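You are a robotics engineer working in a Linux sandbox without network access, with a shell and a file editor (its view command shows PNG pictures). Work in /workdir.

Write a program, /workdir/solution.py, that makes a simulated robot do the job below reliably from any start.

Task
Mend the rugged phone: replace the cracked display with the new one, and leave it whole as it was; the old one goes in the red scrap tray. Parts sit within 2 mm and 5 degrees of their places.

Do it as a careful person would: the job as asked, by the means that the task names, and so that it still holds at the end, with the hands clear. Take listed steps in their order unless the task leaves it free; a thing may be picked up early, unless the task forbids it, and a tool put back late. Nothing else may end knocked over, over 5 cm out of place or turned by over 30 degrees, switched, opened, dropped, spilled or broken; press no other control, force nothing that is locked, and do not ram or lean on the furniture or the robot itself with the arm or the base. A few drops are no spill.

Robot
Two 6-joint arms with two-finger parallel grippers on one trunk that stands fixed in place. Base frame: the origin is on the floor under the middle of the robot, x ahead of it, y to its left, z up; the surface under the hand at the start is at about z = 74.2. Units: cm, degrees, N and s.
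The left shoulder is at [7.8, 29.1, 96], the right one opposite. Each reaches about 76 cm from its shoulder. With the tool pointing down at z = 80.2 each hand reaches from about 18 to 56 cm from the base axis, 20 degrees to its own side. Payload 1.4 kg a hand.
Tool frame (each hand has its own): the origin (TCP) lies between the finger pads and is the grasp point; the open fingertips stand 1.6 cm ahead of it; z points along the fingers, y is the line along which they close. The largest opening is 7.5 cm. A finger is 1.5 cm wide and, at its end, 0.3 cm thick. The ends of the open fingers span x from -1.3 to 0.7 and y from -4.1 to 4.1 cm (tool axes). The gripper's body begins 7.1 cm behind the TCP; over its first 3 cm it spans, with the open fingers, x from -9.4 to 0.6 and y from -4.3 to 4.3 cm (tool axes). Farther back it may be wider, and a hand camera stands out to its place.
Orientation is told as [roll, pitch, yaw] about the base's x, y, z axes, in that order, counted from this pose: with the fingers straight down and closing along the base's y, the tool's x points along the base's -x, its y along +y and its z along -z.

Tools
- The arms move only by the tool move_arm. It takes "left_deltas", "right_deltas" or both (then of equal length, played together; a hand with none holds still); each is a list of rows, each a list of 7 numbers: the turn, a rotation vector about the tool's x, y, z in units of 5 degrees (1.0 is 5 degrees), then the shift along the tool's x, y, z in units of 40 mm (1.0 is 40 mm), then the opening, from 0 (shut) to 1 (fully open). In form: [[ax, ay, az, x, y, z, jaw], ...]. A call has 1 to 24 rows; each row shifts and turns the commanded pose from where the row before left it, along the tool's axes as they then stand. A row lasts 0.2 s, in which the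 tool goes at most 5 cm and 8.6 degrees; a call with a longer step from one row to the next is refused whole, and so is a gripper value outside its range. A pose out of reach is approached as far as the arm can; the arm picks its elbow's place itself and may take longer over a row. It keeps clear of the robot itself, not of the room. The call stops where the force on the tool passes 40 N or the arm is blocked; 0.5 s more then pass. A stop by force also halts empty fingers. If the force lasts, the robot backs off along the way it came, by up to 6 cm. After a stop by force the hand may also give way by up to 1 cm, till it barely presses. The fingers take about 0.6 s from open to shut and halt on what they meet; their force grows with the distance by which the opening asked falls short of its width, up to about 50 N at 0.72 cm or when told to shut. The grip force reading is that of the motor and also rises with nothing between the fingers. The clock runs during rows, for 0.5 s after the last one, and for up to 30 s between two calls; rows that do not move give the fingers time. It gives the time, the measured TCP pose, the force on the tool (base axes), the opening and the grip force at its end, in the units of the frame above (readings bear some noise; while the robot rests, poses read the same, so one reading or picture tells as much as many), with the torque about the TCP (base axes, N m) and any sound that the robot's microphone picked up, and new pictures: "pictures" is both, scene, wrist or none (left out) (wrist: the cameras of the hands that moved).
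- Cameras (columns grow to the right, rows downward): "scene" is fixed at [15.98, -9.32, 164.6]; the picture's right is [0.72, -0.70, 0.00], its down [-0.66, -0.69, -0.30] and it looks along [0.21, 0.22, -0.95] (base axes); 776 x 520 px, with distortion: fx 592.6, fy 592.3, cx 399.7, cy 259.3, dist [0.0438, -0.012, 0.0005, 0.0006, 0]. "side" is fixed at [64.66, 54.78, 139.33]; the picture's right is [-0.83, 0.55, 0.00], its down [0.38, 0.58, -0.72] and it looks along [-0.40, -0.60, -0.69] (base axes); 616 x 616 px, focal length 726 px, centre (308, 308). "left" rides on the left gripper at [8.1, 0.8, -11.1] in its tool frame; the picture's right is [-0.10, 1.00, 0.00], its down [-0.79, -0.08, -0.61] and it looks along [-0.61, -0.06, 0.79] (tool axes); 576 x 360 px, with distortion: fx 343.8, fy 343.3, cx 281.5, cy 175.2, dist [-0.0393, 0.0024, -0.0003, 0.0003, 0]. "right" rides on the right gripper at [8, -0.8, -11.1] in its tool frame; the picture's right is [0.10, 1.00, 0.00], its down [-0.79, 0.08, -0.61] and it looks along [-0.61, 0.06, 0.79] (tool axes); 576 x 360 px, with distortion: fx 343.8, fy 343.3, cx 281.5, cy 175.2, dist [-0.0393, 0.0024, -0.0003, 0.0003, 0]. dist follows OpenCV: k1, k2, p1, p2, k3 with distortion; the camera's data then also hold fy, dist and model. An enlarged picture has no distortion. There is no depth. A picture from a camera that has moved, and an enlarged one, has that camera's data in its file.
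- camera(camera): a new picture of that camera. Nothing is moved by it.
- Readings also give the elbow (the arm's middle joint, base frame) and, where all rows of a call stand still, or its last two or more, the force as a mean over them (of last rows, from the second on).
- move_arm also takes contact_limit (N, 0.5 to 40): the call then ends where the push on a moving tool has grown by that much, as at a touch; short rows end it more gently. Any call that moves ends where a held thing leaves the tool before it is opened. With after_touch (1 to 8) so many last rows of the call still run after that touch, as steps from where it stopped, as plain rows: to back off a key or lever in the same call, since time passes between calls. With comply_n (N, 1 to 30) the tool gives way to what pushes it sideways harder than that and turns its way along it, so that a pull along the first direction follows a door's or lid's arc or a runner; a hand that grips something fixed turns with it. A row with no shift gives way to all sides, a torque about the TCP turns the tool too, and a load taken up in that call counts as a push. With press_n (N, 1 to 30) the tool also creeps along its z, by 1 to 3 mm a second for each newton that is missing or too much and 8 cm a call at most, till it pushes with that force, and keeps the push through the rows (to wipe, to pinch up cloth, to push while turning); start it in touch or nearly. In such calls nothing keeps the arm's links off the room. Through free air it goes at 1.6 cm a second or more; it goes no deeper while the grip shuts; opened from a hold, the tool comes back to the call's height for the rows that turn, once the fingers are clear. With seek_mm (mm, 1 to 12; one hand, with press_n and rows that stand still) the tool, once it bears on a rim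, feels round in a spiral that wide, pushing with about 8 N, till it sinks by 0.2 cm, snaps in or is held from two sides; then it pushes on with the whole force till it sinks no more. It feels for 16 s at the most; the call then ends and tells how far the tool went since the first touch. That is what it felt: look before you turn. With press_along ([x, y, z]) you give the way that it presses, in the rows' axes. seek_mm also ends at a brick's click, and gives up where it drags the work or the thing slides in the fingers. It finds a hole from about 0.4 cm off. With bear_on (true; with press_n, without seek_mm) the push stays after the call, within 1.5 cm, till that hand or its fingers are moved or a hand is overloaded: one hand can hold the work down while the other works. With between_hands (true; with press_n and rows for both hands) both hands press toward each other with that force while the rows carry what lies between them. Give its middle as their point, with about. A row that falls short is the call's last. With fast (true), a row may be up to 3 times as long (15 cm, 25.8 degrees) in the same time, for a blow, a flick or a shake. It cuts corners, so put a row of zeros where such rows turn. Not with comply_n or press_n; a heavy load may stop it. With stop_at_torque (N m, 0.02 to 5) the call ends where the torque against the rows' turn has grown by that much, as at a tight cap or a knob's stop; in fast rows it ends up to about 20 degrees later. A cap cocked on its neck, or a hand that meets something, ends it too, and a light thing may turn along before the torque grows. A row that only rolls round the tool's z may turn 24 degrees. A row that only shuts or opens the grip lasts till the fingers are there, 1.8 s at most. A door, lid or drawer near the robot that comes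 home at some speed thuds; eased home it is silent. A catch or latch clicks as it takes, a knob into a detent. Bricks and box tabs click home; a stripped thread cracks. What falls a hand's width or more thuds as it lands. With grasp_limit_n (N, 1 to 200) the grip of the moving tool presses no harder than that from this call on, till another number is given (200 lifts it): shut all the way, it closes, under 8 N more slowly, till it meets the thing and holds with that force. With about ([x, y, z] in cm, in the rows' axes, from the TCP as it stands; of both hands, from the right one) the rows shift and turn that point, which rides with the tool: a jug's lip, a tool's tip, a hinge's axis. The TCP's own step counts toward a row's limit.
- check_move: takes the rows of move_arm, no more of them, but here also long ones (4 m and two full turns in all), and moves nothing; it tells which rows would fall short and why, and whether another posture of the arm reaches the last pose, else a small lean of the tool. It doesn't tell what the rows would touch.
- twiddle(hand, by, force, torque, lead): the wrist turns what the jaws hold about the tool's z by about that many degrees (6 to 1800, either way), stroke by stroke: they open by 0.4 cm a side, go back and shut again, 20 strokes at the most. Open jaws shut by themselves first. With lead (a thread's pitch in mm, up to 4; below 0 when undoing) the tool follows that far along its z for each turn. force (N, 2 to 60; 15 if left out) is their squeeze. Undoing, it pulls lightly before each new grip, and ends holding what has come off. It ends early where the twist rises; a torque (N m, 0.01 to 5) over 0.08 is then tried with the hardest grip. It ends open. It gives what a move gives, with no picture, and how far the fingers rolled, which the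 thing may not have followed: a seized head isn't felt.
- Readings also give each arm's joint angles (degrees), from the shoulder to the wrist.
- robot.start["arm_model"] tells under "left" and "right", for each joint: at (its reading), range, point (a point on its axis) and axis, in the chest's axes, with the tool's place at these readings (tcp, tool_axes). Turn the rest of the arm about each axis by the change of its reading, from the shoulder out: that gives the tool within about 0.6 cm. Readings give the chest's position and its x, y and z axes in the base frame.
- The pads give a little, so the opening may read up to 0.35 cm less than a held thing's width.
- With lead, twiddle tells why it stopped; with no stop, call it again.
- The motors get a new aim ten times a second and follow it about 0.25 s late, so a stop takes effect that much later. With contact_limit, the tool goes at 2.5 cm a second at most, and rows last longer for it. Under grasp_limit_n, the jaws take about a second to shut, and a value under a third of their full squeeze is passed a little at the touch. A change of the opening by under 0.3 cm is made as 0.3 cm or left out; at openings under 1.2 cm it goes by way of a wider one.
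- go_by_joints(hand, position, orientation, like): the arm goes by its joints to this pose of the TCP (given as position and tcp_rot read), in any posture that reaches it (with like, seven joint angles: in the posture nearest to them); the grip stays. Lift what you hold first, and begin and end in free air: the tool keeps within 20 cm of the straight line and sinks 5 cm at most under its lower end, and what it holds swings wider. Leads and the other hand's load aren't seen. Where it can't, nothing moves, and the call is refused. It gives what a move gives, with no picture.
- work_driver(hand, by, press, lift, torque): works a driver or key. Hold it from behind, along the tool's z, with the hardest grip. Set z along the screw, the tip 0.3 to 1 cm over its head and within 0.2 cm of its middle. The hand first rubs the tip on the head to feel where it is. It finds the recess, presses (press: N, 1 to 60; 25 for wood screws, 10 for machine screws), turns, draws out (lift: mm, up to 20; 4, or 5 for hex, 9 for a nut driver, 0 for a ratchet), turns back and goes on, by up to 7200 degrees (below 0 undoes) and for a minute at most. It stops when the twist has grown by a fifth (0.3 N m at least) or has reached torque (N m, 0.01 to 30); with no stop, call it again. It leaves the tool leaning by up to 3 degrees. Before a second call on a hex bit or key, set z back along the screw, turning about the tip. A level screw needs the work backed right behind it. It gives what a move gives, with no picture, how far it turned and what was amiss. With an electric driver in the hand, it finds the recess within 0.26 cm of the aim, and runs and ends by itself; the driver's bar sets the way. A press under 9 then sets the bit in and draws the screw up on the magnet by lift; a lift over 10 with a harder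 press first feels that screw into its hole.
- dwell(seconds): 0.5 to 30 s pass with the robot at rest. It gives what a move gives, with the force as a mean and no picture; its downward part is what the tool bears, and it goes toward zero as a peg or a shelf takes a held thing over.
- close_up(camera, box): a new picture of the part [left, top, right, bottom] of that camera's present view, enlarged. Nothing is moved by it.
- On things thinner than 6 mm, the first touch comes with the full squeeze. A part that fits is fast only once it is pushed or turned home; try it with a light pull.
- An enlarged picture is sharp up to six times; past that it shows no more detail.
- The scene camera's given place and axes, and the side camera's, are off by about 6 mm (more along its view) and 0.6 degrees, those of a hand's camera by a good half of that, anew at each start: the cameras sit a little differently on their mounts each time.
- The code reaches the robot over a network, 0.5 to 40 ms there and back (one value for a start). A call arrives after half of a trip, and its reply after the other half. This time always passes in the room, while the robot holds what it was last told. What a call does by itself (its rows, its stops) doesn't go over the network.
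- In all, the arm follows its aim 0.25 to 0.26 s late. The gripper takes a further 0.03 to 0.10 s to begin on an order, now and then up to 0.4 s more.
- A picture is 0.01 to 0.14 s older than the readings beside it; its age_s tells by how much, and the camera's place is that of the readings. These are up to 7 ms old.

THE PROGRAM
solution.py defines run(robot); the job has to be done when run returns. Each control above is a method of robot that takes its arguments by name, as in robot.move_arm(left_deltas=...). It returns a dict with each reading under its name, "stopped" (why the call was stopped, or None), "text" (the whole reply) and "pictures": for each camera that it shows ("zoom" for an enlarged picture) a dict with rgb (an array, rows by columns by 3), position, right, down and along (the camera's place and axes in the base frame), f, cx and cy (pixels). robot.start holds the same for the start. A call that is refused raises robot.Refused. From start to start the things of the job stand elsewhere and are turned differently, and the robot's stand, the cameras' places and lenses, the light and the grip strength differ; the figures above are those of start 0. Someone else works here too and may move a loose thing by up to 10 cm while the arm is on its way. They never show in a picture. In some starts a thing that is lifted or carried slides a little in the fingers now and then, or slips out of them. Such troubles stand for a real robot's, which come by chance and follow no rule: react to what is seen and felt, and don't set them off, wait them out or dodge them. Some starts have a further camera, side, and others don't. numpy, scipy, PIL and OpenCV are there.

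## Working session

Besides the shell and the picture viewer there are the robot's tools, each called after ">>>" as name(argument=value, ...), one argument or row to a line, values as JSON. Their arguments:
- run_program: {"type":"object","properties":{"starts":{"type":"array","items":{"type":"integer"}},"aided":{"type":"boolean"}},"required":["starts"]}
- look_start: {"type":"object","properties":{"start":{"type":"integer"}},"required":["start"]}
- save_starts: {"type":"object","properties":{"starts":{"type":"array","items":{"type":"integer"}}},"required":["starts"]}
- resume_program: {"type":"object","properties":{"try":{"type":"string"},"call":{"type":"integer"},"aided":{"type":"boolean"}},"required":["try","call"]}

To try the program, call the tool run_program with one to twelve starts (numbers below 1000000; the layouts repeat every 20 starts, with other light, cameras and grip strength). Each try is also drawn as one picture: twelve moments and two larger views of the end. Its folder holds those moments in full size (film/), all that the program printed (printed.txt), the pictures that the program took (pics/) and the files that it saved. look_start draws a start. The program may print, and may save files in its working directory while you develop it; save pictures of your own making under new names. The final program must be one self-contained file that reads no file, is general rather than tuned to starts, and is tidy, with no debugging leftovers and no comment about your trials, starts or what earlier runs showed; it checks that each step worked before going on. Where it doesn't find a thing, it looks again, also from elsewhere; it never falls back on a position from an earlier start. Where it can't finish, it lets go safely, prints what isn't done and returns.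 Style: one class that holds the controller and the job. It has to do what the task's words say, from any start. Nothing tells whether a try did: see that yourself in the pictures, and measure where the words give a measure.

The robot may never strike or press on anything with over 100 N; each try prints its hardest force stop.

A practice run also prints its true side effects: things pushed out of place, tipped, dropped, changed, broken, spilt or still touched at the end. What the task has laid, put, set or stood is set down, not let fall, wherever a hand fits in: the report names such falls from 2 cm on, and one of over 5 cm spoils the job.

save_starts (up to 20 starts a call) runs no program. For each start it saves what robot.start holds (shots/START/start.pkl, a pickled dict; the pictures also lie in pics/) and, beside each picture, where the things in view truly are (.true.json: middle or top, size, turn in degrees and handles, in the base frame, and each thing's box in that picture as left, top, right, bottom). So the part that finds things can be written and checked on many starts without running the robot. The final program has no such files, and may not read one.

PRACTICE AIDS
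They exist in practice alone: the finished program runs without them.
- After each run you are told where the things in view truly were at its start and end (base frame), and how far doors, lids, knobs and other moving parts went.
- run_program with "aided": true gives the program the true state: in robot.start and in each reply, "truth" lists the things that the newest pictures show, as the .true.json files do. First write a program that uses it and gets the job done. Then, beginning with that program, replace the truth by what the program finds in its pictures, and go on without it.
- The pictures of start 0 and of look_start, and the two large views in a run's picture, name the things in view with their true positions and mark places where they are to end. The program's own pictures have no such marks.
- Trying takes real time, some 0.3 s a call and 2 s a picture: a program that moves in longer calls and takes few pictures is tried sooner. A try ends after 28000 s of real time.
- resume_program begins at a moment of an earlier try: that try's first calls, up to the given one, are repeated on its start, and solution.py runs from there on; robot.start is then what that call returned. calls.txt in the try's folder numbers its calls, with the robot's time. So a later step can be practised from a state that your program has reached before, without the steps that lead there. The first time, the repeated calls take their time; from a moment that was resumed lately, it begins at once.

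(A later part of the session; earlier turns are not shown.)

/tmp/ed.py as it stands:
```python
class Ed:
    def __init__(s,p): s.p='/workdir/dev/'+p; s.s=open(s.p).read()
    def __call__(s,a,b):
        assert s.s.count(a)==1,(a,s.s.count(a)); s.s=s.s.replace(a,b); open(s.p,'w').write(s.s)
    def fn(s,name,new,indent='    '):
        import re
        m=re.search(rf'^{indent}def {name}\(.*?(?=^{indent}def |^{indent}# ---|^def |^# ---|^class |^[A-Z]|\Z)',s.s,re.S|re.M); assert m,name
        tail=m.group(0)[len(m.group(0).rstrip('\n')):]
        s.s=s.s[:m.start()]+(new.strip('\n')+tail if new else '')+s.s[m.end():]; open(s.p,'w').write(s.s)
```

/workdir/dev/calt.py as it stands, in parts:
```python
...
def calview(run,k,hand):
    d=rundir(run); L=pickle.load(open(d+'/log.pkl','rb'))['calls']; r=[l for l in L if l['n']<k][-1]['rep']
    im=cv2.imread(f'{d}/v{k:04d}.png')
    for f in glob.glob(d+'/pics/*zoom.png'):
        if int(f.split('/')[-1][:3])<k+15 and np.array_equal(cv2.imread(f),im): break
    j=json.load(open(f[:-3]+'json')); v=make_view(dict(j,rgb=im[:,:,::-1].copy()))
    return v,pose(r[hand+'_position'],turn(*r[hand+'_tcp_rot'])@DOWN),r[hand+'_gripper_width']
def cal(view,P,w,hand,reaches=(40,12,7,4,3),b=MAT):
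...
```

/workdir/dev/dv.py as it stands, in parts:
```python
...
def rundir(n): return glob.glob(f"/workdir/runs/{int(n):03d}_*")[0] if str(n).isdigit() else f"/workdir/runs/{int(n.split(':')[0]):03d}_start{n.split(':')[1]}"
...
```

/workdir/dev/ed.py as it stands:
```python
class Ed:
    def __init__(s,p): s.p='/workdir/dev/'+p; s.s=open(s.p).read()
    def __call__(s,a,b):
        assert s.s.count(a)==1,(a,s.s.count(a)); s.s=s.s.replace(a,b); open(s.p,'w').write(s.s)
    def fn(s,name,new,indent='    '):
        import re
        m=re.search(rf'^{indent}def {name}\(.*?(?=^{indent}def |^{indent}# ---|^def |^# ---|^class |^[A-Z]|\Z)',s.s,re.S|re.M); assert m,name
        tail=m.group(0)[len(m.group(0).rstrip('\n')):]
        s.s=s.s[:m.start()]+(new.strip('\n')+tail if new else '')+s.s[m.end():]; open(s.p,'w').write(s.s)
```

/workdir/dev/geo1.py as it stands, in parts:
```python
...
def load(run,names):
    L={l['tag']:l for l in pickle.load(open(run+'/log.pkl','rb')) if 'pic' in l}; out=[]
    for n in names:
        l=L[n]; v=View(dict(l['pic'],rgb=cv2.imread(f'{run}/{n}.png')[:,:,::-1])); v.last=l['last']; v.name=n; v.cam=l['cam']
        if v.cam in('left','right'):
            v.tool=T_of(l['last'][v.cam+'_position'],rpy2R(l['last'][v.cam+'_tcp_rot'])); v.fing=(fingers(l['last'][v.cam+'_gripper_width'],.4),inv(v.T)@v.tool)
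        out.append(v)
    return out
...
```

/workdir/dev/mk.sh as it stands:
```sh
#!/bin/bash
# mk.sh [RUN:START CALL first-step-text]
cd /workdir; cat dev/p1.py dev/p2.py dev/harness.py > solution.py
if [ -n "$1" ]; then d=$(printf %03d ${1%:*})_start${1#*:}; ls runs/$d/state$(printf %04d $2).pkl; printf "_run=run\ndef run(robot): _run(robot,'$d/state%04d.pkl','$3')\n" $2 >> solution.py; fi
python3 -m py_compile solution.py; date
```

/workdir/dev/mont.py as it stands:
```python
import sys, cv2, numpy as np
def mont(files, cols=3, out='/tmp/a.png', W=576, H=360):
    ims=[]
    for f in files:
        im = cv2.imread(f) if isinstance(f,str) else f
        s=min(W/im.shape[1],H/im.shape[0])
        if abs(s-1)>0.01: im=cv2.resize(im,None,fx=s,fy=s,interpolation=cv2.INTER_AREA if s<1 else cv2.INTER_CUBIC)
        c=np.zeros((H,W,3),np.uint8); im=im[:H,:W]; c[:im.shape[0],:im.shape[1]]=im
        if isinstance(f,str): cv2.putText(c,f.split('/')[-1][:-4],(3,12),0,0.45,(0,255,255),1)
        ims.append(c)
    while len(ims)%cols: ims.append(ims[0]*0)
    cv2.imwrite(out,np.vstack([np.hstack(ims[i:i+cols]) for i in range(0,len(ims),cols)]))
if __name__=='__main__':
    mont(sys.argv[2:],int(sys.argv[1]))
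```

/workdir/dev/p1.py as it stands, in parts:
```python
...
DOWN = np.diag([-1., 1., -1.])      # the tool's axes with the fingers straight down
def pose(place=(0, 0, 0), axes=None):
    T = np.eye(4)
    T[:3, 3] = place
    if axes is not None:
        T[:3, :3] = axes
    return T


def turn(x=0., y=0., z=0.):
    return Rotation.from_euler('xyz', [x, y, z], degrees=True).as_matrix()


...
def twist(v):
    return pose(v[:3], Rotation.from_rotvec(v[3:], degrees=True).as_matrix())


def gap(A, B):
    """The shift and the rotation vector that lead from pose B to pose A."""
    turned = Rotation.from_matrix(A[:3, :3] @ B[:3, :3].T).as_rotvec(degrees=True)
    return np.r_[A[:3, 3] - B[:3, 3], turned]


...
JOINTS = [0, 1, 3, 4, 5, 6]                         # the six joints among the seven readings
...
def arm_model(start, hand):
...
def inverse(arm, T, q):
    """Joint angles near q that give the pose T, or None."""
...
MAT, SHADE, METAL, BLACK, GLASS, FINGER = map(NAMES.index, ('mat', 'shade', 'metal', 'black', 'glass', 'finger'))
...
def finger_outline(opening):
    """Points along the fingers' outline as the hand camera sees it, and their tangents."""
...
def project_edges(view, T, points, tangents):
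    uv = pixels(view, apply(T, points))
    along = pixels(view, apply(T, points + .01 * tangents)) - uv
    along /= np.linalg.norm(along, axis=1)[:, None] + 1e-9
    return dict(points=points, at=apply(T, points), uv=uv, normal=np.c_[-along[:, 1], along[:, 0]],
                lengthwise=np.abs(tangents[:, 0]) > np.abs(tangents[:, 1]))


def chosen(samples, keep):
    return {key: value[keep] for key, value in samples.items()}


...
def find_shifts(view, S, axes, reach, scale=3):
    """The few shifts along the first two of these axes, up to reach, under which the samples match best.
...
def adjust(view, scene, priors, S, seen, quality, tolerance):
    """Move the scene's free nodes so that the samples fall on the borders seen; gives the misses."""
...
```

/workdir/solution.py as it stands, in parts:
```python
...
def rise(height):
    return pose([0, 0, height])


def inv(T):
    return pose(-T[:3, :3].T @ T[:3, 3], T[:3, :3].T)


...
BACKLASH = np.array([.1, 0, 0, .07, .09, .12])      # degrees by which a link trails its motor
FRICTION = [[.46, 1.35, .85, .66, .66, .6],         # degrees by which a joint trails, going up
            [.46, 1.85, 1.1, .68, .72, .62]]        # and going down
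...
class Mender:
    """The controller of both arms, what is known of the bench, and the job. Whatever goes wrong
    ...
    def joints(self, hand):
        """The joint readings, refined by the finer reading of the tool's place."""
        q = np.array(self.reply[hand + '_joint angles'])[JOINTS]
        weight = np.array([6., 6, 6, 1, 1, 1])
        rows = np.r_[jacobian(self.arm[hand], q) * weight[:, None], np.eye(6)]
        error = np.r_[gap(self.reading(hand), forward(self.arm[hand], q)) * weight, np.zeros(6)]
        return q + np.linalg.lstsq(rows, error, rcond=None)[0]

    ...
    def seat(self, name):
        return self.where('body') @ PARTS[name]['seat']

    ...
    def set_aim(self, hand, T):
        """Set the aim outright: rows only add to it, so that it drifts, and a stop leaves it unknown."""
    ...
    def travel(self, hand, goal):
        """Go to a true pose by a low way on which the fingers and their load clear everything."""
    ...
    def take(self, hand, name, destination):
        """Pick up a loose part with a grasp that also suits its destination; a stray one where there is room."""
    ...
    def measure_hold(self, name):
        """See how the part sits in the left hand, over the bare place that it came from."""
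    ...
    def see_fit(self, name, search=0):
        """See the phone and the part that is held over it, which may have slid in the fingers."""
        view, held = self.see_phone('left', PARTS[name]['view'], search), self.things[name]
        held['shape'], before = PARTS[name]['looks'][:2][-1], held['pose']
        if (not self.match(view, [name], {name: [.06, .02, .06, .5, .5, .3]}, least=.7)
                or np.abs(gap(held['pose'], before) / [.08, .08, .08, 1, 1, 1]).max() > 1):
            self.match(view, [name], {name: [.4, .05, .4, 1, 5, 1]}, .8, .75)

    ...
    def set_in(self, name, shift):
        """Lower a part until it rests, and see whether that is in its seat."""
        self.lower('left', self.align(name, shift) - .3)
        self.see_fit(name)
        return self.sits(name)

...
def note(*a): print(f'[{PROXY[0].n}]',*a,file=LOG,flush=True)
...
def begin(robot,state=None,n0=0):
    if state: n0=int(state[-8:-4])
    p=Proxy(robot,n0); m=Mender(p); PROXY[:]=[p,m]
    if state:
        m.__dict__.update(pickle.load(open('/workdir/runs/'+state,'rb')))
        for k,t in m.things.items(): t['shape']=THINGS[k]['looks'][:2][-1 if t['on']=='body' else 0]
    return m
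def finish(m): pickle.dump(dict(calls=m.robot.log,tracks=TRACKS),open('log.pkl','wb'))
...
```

```bash
cd /workdir; cat > /tmp/t.py <<'E'
import sys; sys.path.insert(0,'/workdir/dev')
from dv import *
start=pickle.load(open('/workdir/shots/0/start.pkl','rb'))
def ex(r): return twist(np.r_[r[3:]*4,r[:3]*5])
def series(run,hand,f):
    arm=arm_model(start,hand); L=pickle.load(open(rundir(run)+'/log.pkl','rb'))['calls']; aim=None; out=[]; Pb=None
    for l in L:
        r=l['rep']; kw=l['kw']; P=pose(r[hand+'_position'],turn(*r[hand+'_tcp_rot'])@DOWN); q=np.array(r[hand+'_joint angles'])[JOINTS]
        if kw.get('hand')==hand: aim=pose(kw['position'],turn(*kw['orientation'])@DOWN)
        elif hand+'_deltas' in kw and aim is not None:
            aim=f(aim,Pb,np.array(kw[hand+'_deltas'])[:,:6])
            qa=inverse(arm,aim,q); qr=inverse(arm,P,q)
            if qa is not None and qr is not None: out.append((l['n'],qa-qr,qr-qb,gap(aim,P),len(kw[hand+'_deltas'])))
        Pb=P; qb=inverse(arm,P,q)
    return out
def prod(rows,g=ex):
    D=np.eye(4)
    for r in rows: D=D@g(r)
    return D
def meas_t(a,P,rows): D=prod(rows); return pose(a[:3,3]+P[:3,:3]@D[:3,3],a[:3,:3]@D[:3,:3])
def meas_both(a,P,rows): D=prod(rows); return pose(a[:3,3]+P[:3,:3]@D[:3,3],P[:3,:3]@D[:3,:3]@P[:3,:3].T@a[:3,:3])
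H=dict(exact=lambda a,P,rows:a@prod(rows),meas_t=meas_t,meas_both=meas_both,euler=lambda a,P,rows:a@prod(rows,lambda r:pose(r[3:]*4,turn(*r[:3]*5))))
if __name__=='__main__':
  for k,f in H.items():
    s=series('50:71','left',f)
    print(k)
    for a,b in ((432,460),(460,520),(530,597),(604,671),(678,745),(752,819)):
        E=np.array([e[1] for e in s if a<=e[0]<b]); print('  ',a,E.min(0),E.max(0))
  for n,e,d,g,k in series('50:71','left',H['exact']):
    if 442<=n<500: print(n,k,e,d)
E
python3 /tmp/t.py
```

```text
exact
   432 [-0.54 -2.45 -0.39 -1.82 -1.33 -0.87] [0.13 2.3  1.12 1.08 1.29 0.78]
   460 [-0.49 -2.97 -0.05 -2.44 -1.46 -0.61] [0.09 1.71 2.57 0.48 1.57 1.08]
   530 [-0.08 -2.76  1.08 -1.8  -1.85 -0.34] [ 0.43  1.1   2.81 -0.85 -0.08  1.15]
   604 [-0.09 -3.04  1.33 -2.05 -1.6  -0.6 ] [ 0.08  0.86  3.14 -1.   -0.19  1.12]
   678 [-0.07 -3.13  1.95 -2.34 -1.66 -0.28] [ 0.11  0.6   3.37 -1.37 -0.11  1.13]
   752 [-0.55 -3.11  0.42 -1.72 -1.81 -0.36] [ 0.08  1.28  2.27 -0.25 -0.04  0.94]
meas_t
   432 [-0.59 -3.59  0.05 -1.94 -1.32 -0.88] [0.15 1.75 2.38 1.1  1.29 0.79]
   460 [-0.79 -6.4   2.02 -2.58 -1.45 -1.  ] [-0.09 -0.53  5.71  0.59  1.58  0.67]
   530 [-0.58 -6.79  5.14 -1.1  -1.85 -0.83] [-0.06 -3.22  6.1  -0.61 -0.1   0.65]
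   604 [-0.8  -7.6   5.63 -0.96 -1.61 -1.32] [-0.65 -4.06  6.24 -0.23 -0.19  0.4 ]
   678 [-1.11 -8.95  6.38 -1.02 -1.68 -1.23] [-0.88 -5.61  7.86 -0.42 -0.13  0.18]
   752 [-1.84 -9.64  6.35 -0.43 -1.79 -1.65] [-1.2  -5.81  8.01  0.74  0.02 -0.41]
meas_both
   432 [-0.58 -3.57  0.05 -1.9  -1.29 -0.85] [0.16 1.78 2.34 1.14 1.34 0.88]
   460 [-0.78 -6.35  1.95 -2.5  -1.3  -0.66] [-0.09 -0.52  5.63  0.68  1.68  1.1 ]
   530 [-0.62 -6.79  5.13 -1.02 -1.79 -0.33] [-0.1  -3.2   6.06 -0.54 -0.08  1.19]
   604 [-0.89 -7.63  5.66 -0.88 -1.6  -0.59] [-0.72 -4.1   6.22 -0.23 -0.2   1.12]
   678 [-1.2  -8.99  6.46 -1.05 -1.67 -0.42] [-0.96 -5.67  7.95 -0.44 -0.18  1.08]
   752 [-1.96 -9.71  6.49 -0.48 -1.71 -0.45] [-1.3  -5.93  8.14  0.69  0.11  0.82]
euler
   432 [-0.55 -2.43 -0.4  -1.82 -1.36 -1.01] [0.13 2.3  1.17 1.08 1.23 0.71]
   460 [-0.45 -2.92 -0.09 -2.47 -1.52 -1.59] [0.17 1.75 2.49 0.5  1.54 0.38]
   530 [-0.02 -2.71  1.   -1.82 -2.04 -1.79] [ 0.49  1.14  2.72 -0.88 -0.28 -0.29]
   604 [ 0.   -2.96  1.21 -2.04 -1.76 -2.09] [ 0.19  0.93  3.06 -0.98 -0.29 -0.36]
   678 [ 0.03 -3.07  1.82 -2.36 -1.85 -1.85] [ 0.25  0.67  3.27 -1.35 -0.28 -0.44]
   752 [-0.39 -2.98  0.15 -1.62 -1.93 -2.24] [ 0.27  1.42  2.02 -0.13 -0.09 -1.02]
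442 6 [-0.04  2.3  -0.24  0.09  0.05 -0.09] [ 0.05  0.69  0.12 -0.05 -0.04  0.14]
444 12 [ 0.1   1.75 -0.04 -1.43  1.29  0.03] [-0.11  0.1  -0.17  0.03  0.13 -0.01]
446 24 [ 0.07  1.65  0.15  1.08 -1.17  0.11] [ 0.03  0.1  -0.19  0.54 -0.44 -0.08]
448 15 [ 0.05  1.61  0.23 -1.16  0.89  0.08] [ 0.03  0.04 -0.08 -0.23  0.35  0.04]
450 3 [-0.54 -2.2  -0.39  0.59 -0.78 -0.55] [-0.29 -0.63 -1.27  0.65 -0.28 -0.29]
451 2 [-0.14  1.03 -0.26  1.05  0.68  0.01] [0.14 0.88 0.12 0.11 0.47 0.04]
452 2 [-0.09 -2.45 -0.22  0.67  0.04  0.04] [ 0.1  -0.11 -0.02  0.44 -0.04 -0.01]
453 2 [ 0.   -2.4  -0.09 -0.75  0.07  0.03] [ 0.01 -0.13 -0.13 -0.1  -0.05  0.01]
455 5 [ 0.11  1.62 -0.22  0.34  0.02  0.04] [-0.1   1.11  0.09 -0.31  0.02 -0.  ]
457 12 [ 0.01  1.39  0.37 -1.82  1.2   0.04] [-0.02  0.4  -0.62  0.44  0.23 -0.02]
459 24 [-0.06  1.23  0.68  0.6  -1.33  0.09] [ 0.07  0.16 -0.31  0.65 -0.35 -0.04]
461 15 [ 0.05  1.13  0.83 -1.71  0.84  0.09] [-0.11  0.1  -0.15 -0.18  0.22  0.  ]
463 3 [-0.49 -2.2   1.79 -0.96 -1.13  0.84] [-0.11 -2.9   1.05 -1.23 -0.41  0.3 ]
464 2 [-0.1   0.59  1.63 -0.96 -0.93  0.52] [0.11 1.   0.02 0.01 0.05 0.51]
465 2 [ 0.07 -2.55  1.74 -0.81 -0.99 -0.58] [-0.05 -0.41 -0.05 -0.23 -0.   -0.45]
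466 2 [ 0.07 -2.55  1.74 -0.8  -1.01  0.04] [-0.08 -0.13  0.08 -0.09 -0.05  0.02]
467 2 [-0.04 -2.51  1.72 -0.78 -1.15  0.05] [ 0.05 -0.1   0.05 -0.05  0.04 -0.05]
468 2 [ 0.03 -0.63  1.59  0.48 -1.09  0.06] [-0.03  0.09  0.03  0.6  -0.12 -0.03]
469 2 [-0.04 -2.53  1.71 -1.03 -1.2  -0.01] [ 0.06 -0.13  0.17 -0.35  0.04  0.06]
470 2 [-0.01 -0.59  1.17 -0.43 -1.26  0.  ] [ 0.01  0.06  0.39 -0.45 -0.    0.01]
471 2 [ 0.03  0.42  0.19  0.19 -1.12  0.06] [-0.03  1.07 -0.17  1.33 -0.19 -0.05]
472 2 [-0.03 -1.89 -0.05 -0.62 -0.35 -0.02] [ 0.04 -1.3   0.13 -0.53  0.16  0.05]
473 2 [ 0.04  0.83  0.   -0.15 -0.18  0.04] [-0.03  0.87 -0.07  0.19 -0.03 -0.04]
474 2 [ 0.06 -2.31  0.03  0.02 -0.2  -0.02] [-0.06 -0.38 -0.05 -0.01 -0.01  0.04]
476 6 [-0.02  1.71  0.28 -0.35 -0.21  0.09] [ 0.03  1.05 -0.26  0.33  0.02 -0.09]
478 12 [-0.01  1.27  0.68 -2.44  1.57  0.02] [ 0.02  0.42 -0.68  0.48  0.23  0.02]
480 24 [ 0.01  1.08  0.9   0.47 -1.4  -0.02] [-0.03  0.19 -0.22  0.98 -1.02  0.04]
482 15 [-0.01  0.92  1.13 -2.35  1.5  -0.05] [ 0.02  0.16 -0.23 -0.2   0.35  0.04]
484 3 [-0.37 -2.49  1.94 -1.42  0.18 -0.26] [-0.36 -1.77  0.19 -1.18  0.78 -0.62]
485 2 [ 0.   -0.68  1.8  -1.2  -1.45  0.93] [ 0.02  0.16 -0.08 -0.07 -0.23  0.21]
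486 2 [-0.01 -0.59  1.72 -1.04 -1.42  0.99] [ 0.02 -0.05  0.16 -0.25 -0.05  0.02]
487 2 [-0.   -0.65  1.85 -1.12 -1.42  1.08] [ 0.02  0.05 -0.06  0.01 -0.    0.02]
488 2 [-0.07 -0.57  1.78 -1.04 -1.46  0.95] [ 0.08 -0.06  0.12 -0.14  0.04  0.18]
489 2 [ 0.01 -0.6   1.87 -1.14 -1.35  0.24] [-0.01  0.04 -0.05  0.06 -0.13 -0.11]
490 2 [-0.01 -0.58  1.88 -1.17 -1.36  0.11] [ 0.03 -0.01  0.05 -0.04 -0.    0.03]
491 2 [ 0.01 -0.57  1.92 -1.19 -1.36  0.12] [0. 0. 0. 0. 0. 0.]
492 2 [ 0.01 -0.57  1.92 -1.19 -1.36  0.12] [0. 0. 0. 0. 0. 0.]
493 2 [ 0.03 -0.67  2.04 -1.3  -1.32  0.14] [-0.02  0.09 -0.12  0.12 -0.04 -0.02]
494 2 [-0.05 -2.42  2.09 -1.19 -1.36  0.07] [ 0.07 -0.13  0.1  -0.28  0.04  0.07]
495 2 [ 0.01 -0.72  1.85 -0.98 -1.19  0.12] [-0.03  0.12  0.15 -0.14 -0.18 -0.03]
496 2 [ 0.05  0.4   0.39 -0.14 -0.38  0.18] [-0.05  1.02 -0.2   1.59  0.18 -0.07]
498 2 [-0.08 -2.91  2.07 -1.67 -1.36  0.04] [ 0.1  -0.52  0.01 -0.65 -0.11  0.11]
499 2 [-0.04 -2.54  0.67 -0.36 -1.25 -0.61] [ 0.02 -0.06 -0.47  0.12 -0.13 -0.37]
```

```bash
cd /workdir; dev/mk.sh; cat >> solution.py <<'E'
_command=Mender.command; ABS=[0]
def command(self,hand,goals,**o):
    if ABS[0] and len(goals)==2 and goals[0] is goals[1]:
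        before=self.joints(hand); t=self.reply['time_s']; self.set_aim(hand,goals[0])
        if self.reply['time_s']==t: note('REFUSED')
        self.play[hand] = np.clip(self.play[hand] + self.joints(hand) - before, -BACKLASH, BACKLASH)
    else: _command(self,hand,goals,**o)
Mender.command=command
def run(robot):
    m=begin(robot,'049_start71/state0417.pkl'); name=m.part='near bracket'
    try:
        m.take('left',name,m.seat(name)); m.measure_hold(name)
        m.travel('left', rise(1.6) @ m.seat(name) @ inv(m.things[name]['pose'])); m.see_fit(name,1.5)
        for ABS[0] in (1,0):
          m.friction['left']=np.array(FRICTION)
          for sh in ((.1,0),(.05,0),(.15,0),(.1,.04),(.1,-.04),(0,0),(.2,0),(.1,0)):
            note('TRY',sh,ABS); m.set_aim('left',m.aim['left'])
            m.set_in(name,np.array(sh))
          note(m.friction['left'])
    finally: finish(m)
E
```

```text
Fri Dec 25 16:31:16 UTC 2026
```

>>> resume_program(
  try="049_start71",
  call=417,
)

```text
start 71: the program ran to its end; ended at 637 s after 147 calls; force stops 0; side effects: rp body is still touched; rp bracket2 is still touched; picture: runs/051_start71/film.png
truly, at the start (base frame, cm): rugged phone body middle [43.0, 9.5, 76.3], turned -90.0 degrees; new display middle [51.0, 28.5, 75.5], turned -51.0 degrees; phone bezel middle [43.0, 9.5, 77.0], turned -90.0 degrees; orange bumper middle [49.6, 9.5, 77.1], turned -90.0 degrees; grey bumper middle [36.3, 9.5, 77.1], turned -90.0 degrees; cracked display middle [43.0, 9.5, 76.8], turned -90.0 degrees; scrap top [43.0, -13.0, 74.6], turned -90.0 degrees; red scrap tray middle [43.0, -13.0, 75.4], turned -90.0 degrees; screen rest middle [51.0, 28.5, 74.7], turned -54.0 degrees; leaflet middle [66.0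, -3.3, 87.5], turned -97.0 degrees; purple cloth middle [41.8, -38.2, 75.5], its own corners [[45.0, -31.5, 74.2], [38.8, -36.9, 74.1], [36.2, -48.6, 74.1], [52.6, -37.1, 74.1]], 25% lying open
truly, at the end (base frame, cm): rugged phone body middle [43.0, 9.6, 76.3], turned -90.0 degrees; new display middle [42.9, 9.6, 76.8], turned -90.0 degrees; display bracket middle [49.0, 9.6, 76.9], turned -90.0 degrees; display bracket middle [36.9, 9.5, 77.0], turned -90.0 degrees; phone bezel middle [39.9, 34.9, 74.5], turned -90.0 degrees; orange bumper middle [34.5, 20.6, 74.9], turned -90.0 degrees; grey bumper middle [39.4, 20.8, 74.9], turned -90.0 degrees; cracked display middle [42.7, -13.3, 74.8], turned -90.0 degrees; scrap top [43.0, -13.0, 74.6], turned -90.0 degrees; red scrap tray middle [43.0, -13.0, 75.4], turned -90.0 degrees; screen rest middle [51.0, 28.5, 74.7], turned -54.0 degrees; purple cloth middle [41.8, -38.2, 75.5], its own corners [[45.0, -31.5, 74.2], [38.8, -36.9, 74.1], [36.2, -48.6, 74.1], [52.6, -37.1, 74.1]], 25% lying open; leaflet middle [66.0, -3.3, 87.5], turned -97.0 degrees
```

```bash
cd /workdir; grep -v " see \|lower" runs/051_start71/dev.txt | cut -c1-100 | sed 's/near bracket//'
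```

```text
[434]   grip w=4.29
[434]   grasp  w=4.29 lean 0 held [ 0.07 -0.   -0.07 -0.11  0.29  0.  ]
[436]   measure_hold  [-0.13 -0.    1.76]
[439] TRY (0.1, 0) [1]
[443]   align  [0.1 0. ] -> [ 0.07 -0.01]
[445]   sits  True [ 0.02  0.04 -0.08  0.3   0.07 -0.23]
[445] TRY (0.05, 0) [1]
[449]   align  [0.05 0.  ] -> [-0.    0.06]
[451]   sits  False [-0.04  0.09  0.21  0.31  0.2   0.06]
[451] TRY (0.15, 0) [1]
[455]   align  [0.15 0.  ] -> [ 0.17 -0.01]
[457]   sits  True [ 0.03  0.05 -0.07  0.31 -0.7  -0.39]
[457] TRY (0.1, 0.04) [1]
[461]   align  [0.1  0.04] -> [0.12 0.09]
[463]   sits  True [-0.09  0.05  0.    0.1   1.9   0.11]
[463] TRY (0.1, -0.04) [1]
[473]   align  [ 0.1  -0.04] -> [ 0.13 -0.04]
[475]   sits  True [-0.02  0.02 -0.06 -0.33  0.93  0.01]
[475] TRY (0, 0) [1]
[480]   align  [0 0] -> [0.05 0.02]
[482]   sits  True [-0.07  0.04 -0.03  0.11  1.58  0.08]
[482] TRY (0.2, 0) [1]
[491]   align  [0.2 0. ] -> [0.16 0.05]
[493]   sits  True [-0.    0.04 -0.04  0.25  0.69 -0.12]
[493] TRY (0.1, 0) [1]
[496]   align  [0.1 0. ] -> [0.15 0.  ]
[498]   sits  True [ 0.01  0.04 -0.07  0.16  0.44  0.08]
[498] [[0.46 1.38 0.85 0.67 0.66 0.63]
 [0.46 1.88 1.1  0.79 0.89 0.67]]
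[498] TRY (0.1, 0) [0]
[502]   align  [0.1 0. ] -> [ 0.14 -0.03]
[504]   sits  True [ 0.01  0.04 -0.07  0.09  0.26  0.08]
[504] TRY (0.05, 0) [0]
[510]   align  [0.05 0.  ] -> [0.1  0.03]
[512]   sits  True [ 0.03  0.04 -0.09  0.12 -0.3  -0.26]
[512] TRY (0.15, 0) [0]
[516]   align  [0.15 0.  ] -> [ 0.12 -0.04]
[518]   sits  True [ 0.02  0.02 -0.07  0.2   0.11 -0.19]
[518] TRY (0.1, 0.04) [0]
[533]   align  [0.1  0.04] -> [0.04 0.11]
[535]   sits  False [0.   0.14 0.2  0.5  0.57 0.03]
[535] TRY (0.1, -0.04) [0]
[541]   align  [ 0.1  -0.04] -> [ 0.1  -0.01]
[543]   sits  True [ 0.08  0.01  0.06  0.07 -0.05  0.37]
[543] TRY (0, 0) [0]
[547]   align  [0 0] -> [0.02 0.03]
[549]   sits  False [-0.06  0.07  0.16  0.11  0.28 -0.15]
[549] TRY (0.2, 0) [0]
[553]   align  [0.2 0. ] -> [ 0.15 -0.06]
[555]   sits  True [ 0.08 -0.02 -0.12  0.29  0.55 -0.11]
[555] TRY (0.1, 0) [0]
[562]   align  [0.1 0. ] -> [ 0.1  -0.05]
[564]   sits  False [ 0.02 -0.03 -0.18 -0.01 -0.1   0.07]
[564] [[0.46 1.39 0.85 0.58 0.73 0.6 ]
 [0.46 1.86 1.1  0.73 0.85 0.6 ]]
```

```bash
cd /workdir; cat > /tmp/t.py <<'E'
import sys; sys.path.insert(0,'/workdir/dev')
from calt import *
view,P,w=calview('49:72',26,'right'); T=inv(view['pose'])@P
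points,tangents=finger_outline(w); S=project_edges(view,T,points,tangents); S.update(name=np.full(len(points),'right'),a=np.full(len(points),FINGER),b=np.full(len(points),MAT))
print(T[:3,3])
for side in (1,-1): print(find_shifts(view, chosen(S, side * points[:, 1] > 0), np.eye(3), 1.1))
view,P,w=calview('49:72',14,'right')
for side in (1,-1): print(find_shifts(view, chosen(S, side * points[:, 1] > 0), np.eye(3), 1.1))
print(S['lengthwise'].astype(int))
E
python3 /tmp/t.py
```

```text
[ 0.08 -0.35 13.79]
[array([0.07, 0.07, 0.  ]), array([0.21, 0.35, 0.  ]), array([0.42, 0.56, 0.  ])]
[array([-0.21,  0.07,  0.  ]), array([-0.14, -0.21,  0.  ]), array([-0.27,  0.34,  0.  ])]
[array([0.07, 0.07, 0.  ]), array([0.21, 0.35, 0.  ]), array([0.42, 0.56, 0.  ])]
[array([-0.27,  0.07,  0.  ]), array([-0.34,  0.34,  0.  ]), array([-0.14, -0.21,  0.  ])]
[1 1 1 1 1 1 1 1 1 1 1 1 1 1 1 1 0 0 0 0 0 0 0 0 0 0 0 0 0 0 0 0 1 1 1 1 1 1 1 1 1 1 1 1 1 1 1 1 0 0 0 0 0 0 0 0 0 0 0 0 0 0 0 0]
```

```bash
cd /workdir/dev; PYTHONPATH=. python3 - <<'E'
from ed import Ed
for f in ('p2.py','calt.py'):
    e=Ed(f)
    e('''len(points) // 2, 0)), np.ones(len(points))''','''len(points) // 2, 0)), np.full(len(points), 9)''')
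E
cd ..; rm -f /tmp/a.png; python3 dev/calt.py | tail -4
```

```text
49:71 14 right 1.0 [-0.04 -0.34 13.58] 0.92 [-0.04 -0.34 13.57]
49:71 20 left 1.0 [-0.01 -0.1  13.73] 0.94 [-0.01 -0.1  13.73]
49:72 14 right 1.0 [ 0.01 -0.18 12.95] 1.0 [ 0.01 -0.18 12.95]
49:72 26 right 0.5 [ 0.15 -0.27 13.69] 0.5 [ 0.15 -0.27 13.69]
```

View /tmp/a.png

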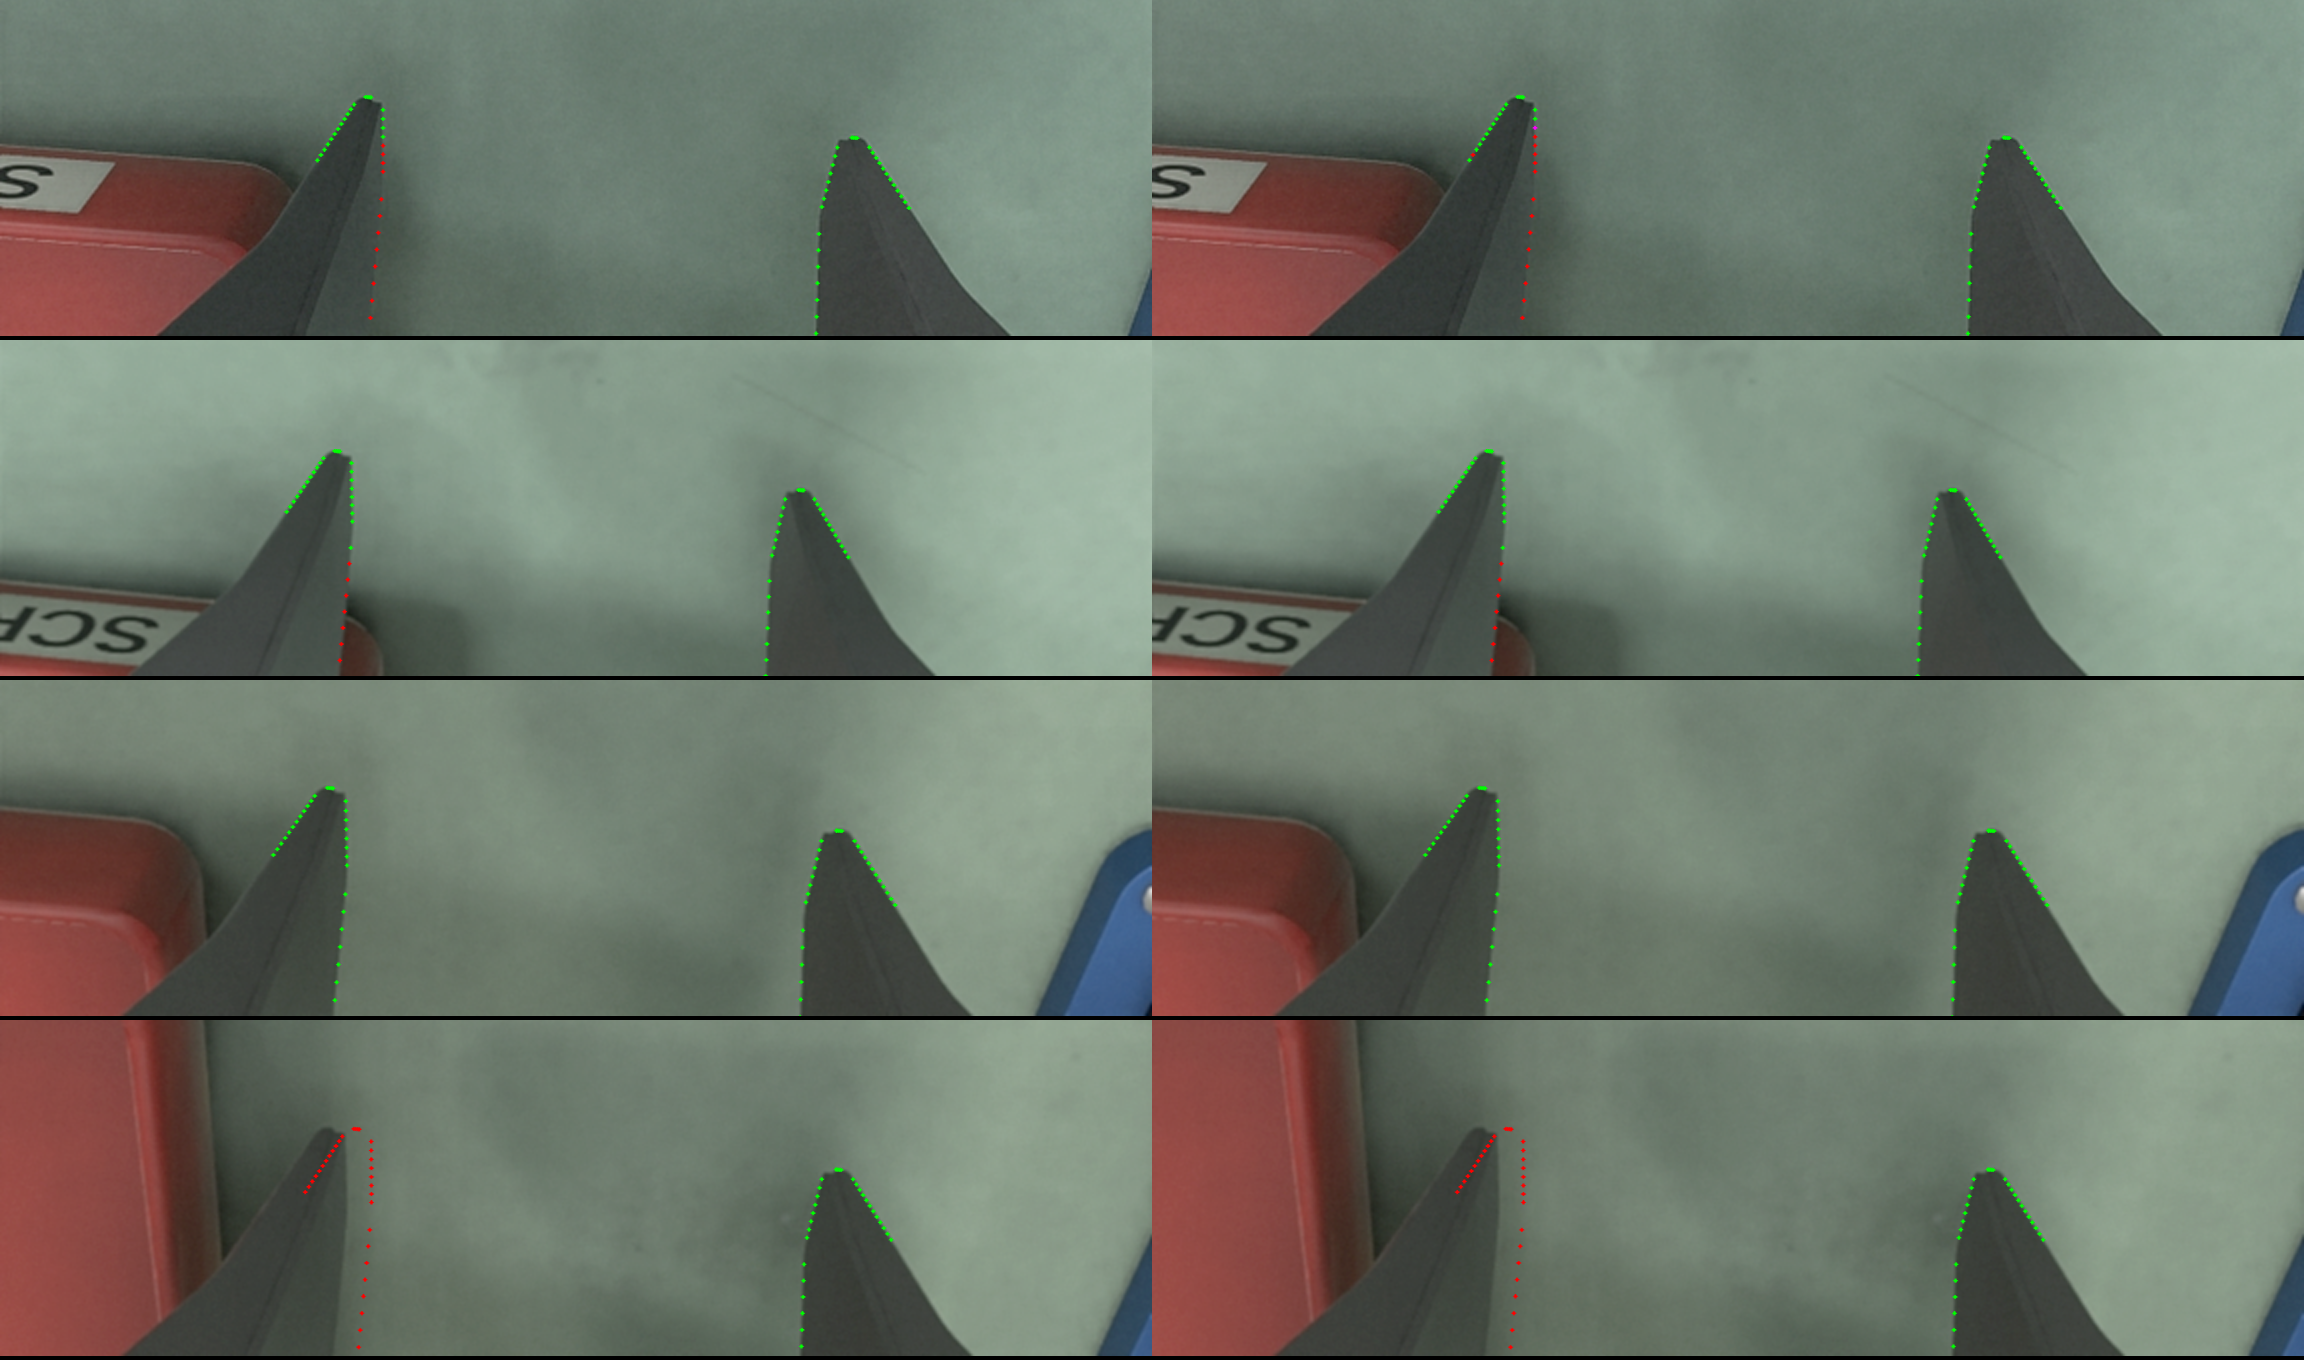

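```bash
cd /workdir; cat > /tmp/t.py <<'E'
import sys; sys.path.insert(0,'/workdir/dev')
from calt import *
a=calview('49:72',26,'right')
for r in ((40,),(40,12),(40,12,7),(40,7),(40,7,4,3)): print(r,cal(*a,'right',r)[:2])
E
python3 /tmp/t.py; grep -n "shifts\b" dev/calt.py
```

```text
(40,) (np.float64(1.0), array([ 0.01, -0.19, 13.08]))
(40, 12) (np.float64(0.546875), array([ 0.12, -0.25, 13.57]))
(40, 12, 7) (np.float64(0.5), array([ 0.16, -0.28, 13.76]))
(40, 7) (np.float64(0.578125), array([ 0.02, -0.19, 13.06]))
(40, 7, 4, 3) (np.float64(0.5), array([ 0.15, -0.27, 13.69]))
19:                shifts = [find_shifts(view, chosen(S, side * points[:, 1] > 0), np.eye(3), 1.1)[0] for side in (1, -1)]
20:                seen, quality = pixels(view, S['at'] + np.repeat(shifts, len(points) // 2, 0)), np.full(len(points), 9)
```

```bash
cd /workdir/dev; PYTHONPATH=. python3 - <<'E'
from ed import Ed
for f in ('p2.py','calt.py'):
    e=Ed(f)
    e('''len(points) // 2, 0)), np.full(len(points), 9)''','''len(points) // 2, 0)), np.ones(len(points))''')
    e('''miss = adjust(view, scene, priors, S, seen, quality, min(8''','''miss = adjust(view, scene, priors, S, seen, 2 * quality, min(8''')
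    e('''((quality > .4) & (np.abs(miss) < 1.3))''','''((quality > .2) & (np.abs(miss) < 1.3))''')
E
cd ..; rm -f /tmp/a.png; python3 dev/calt.py | cut -c1-45 | paste - - 
```

```text
42:33 14 right 1.0 [-0.22 -0.62 13.68] 1.0 [-	42:33 21 left 1.0 [-0.11 -0.58 12.98] 1.0 [-0
42:42 14 right 0.92 [ 0.31 -0.38 13.56] 0.84 	42:42 20 left 1.0 [ 0.16 -0.73 14.18] 1.0 [ 0
42:51 14 right 1.0 [-0.22 -0.22 13.73] 1.0 [-	42:51 20 left 1.0 [ 0.16 -0.18 13.75] 1.0 [ 0
42:52 14 right 1.0 [ 0.2 -0.4 13.7] 1.0 [ 0.2	42:52 21 left 1.0 [-0.01 -0.26 13.9 ] 1.0 [-0
47:60 14 right 0.92 [-0.18 -0.33 14.35] 0.91 	47:60 20 left 1.0 [-0.09 -0.14 13.46] 1.0 [-0
47:62 14 right 0.98 [-0.13 -0.05 13.69] 0.98 	47:62 20 left 0.98 [-0.08  0.03 13.11] 0.98 [
47:71 14 right 1.0 [-0.04 -0.34 13.58] 1.0 [-	47:71 20 left 1.0 [-0.01 -0.1  13.73] 1.0 [-0
47:72 14 right 1.0 [ 0.01 -0.18 12.95] 1.0 [ 	47:72 21 left 1.0 [ 0.39 -0.22 13.99] 1.0 [ 0
49:60 14 right 0.92 [-0.18 -0.33 14.35] 0.91 	49:60 20 left 1.0 [-0.09 -0.14 13.46] 1.0 [-0
49:62 14 right 0.98 [-0.13 -0.05 13.69] 0.98 	49:62 20 left 0.98 [-0.08  0.04 13.11] 0.98 [
49:71 14 right 1.0 [-0.04 -0.34 13.58] 1.0 [-	49:71 20 left 1.0 [-0.01 -0.1  13.73] 1.0 [-0
49:72 14 right 1.0 [ 0.01 -0.18 12.95] 1.0 [ 	49:72 26 right 0.95 [ 0.01 -0.18 12.96] 0.92 
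```

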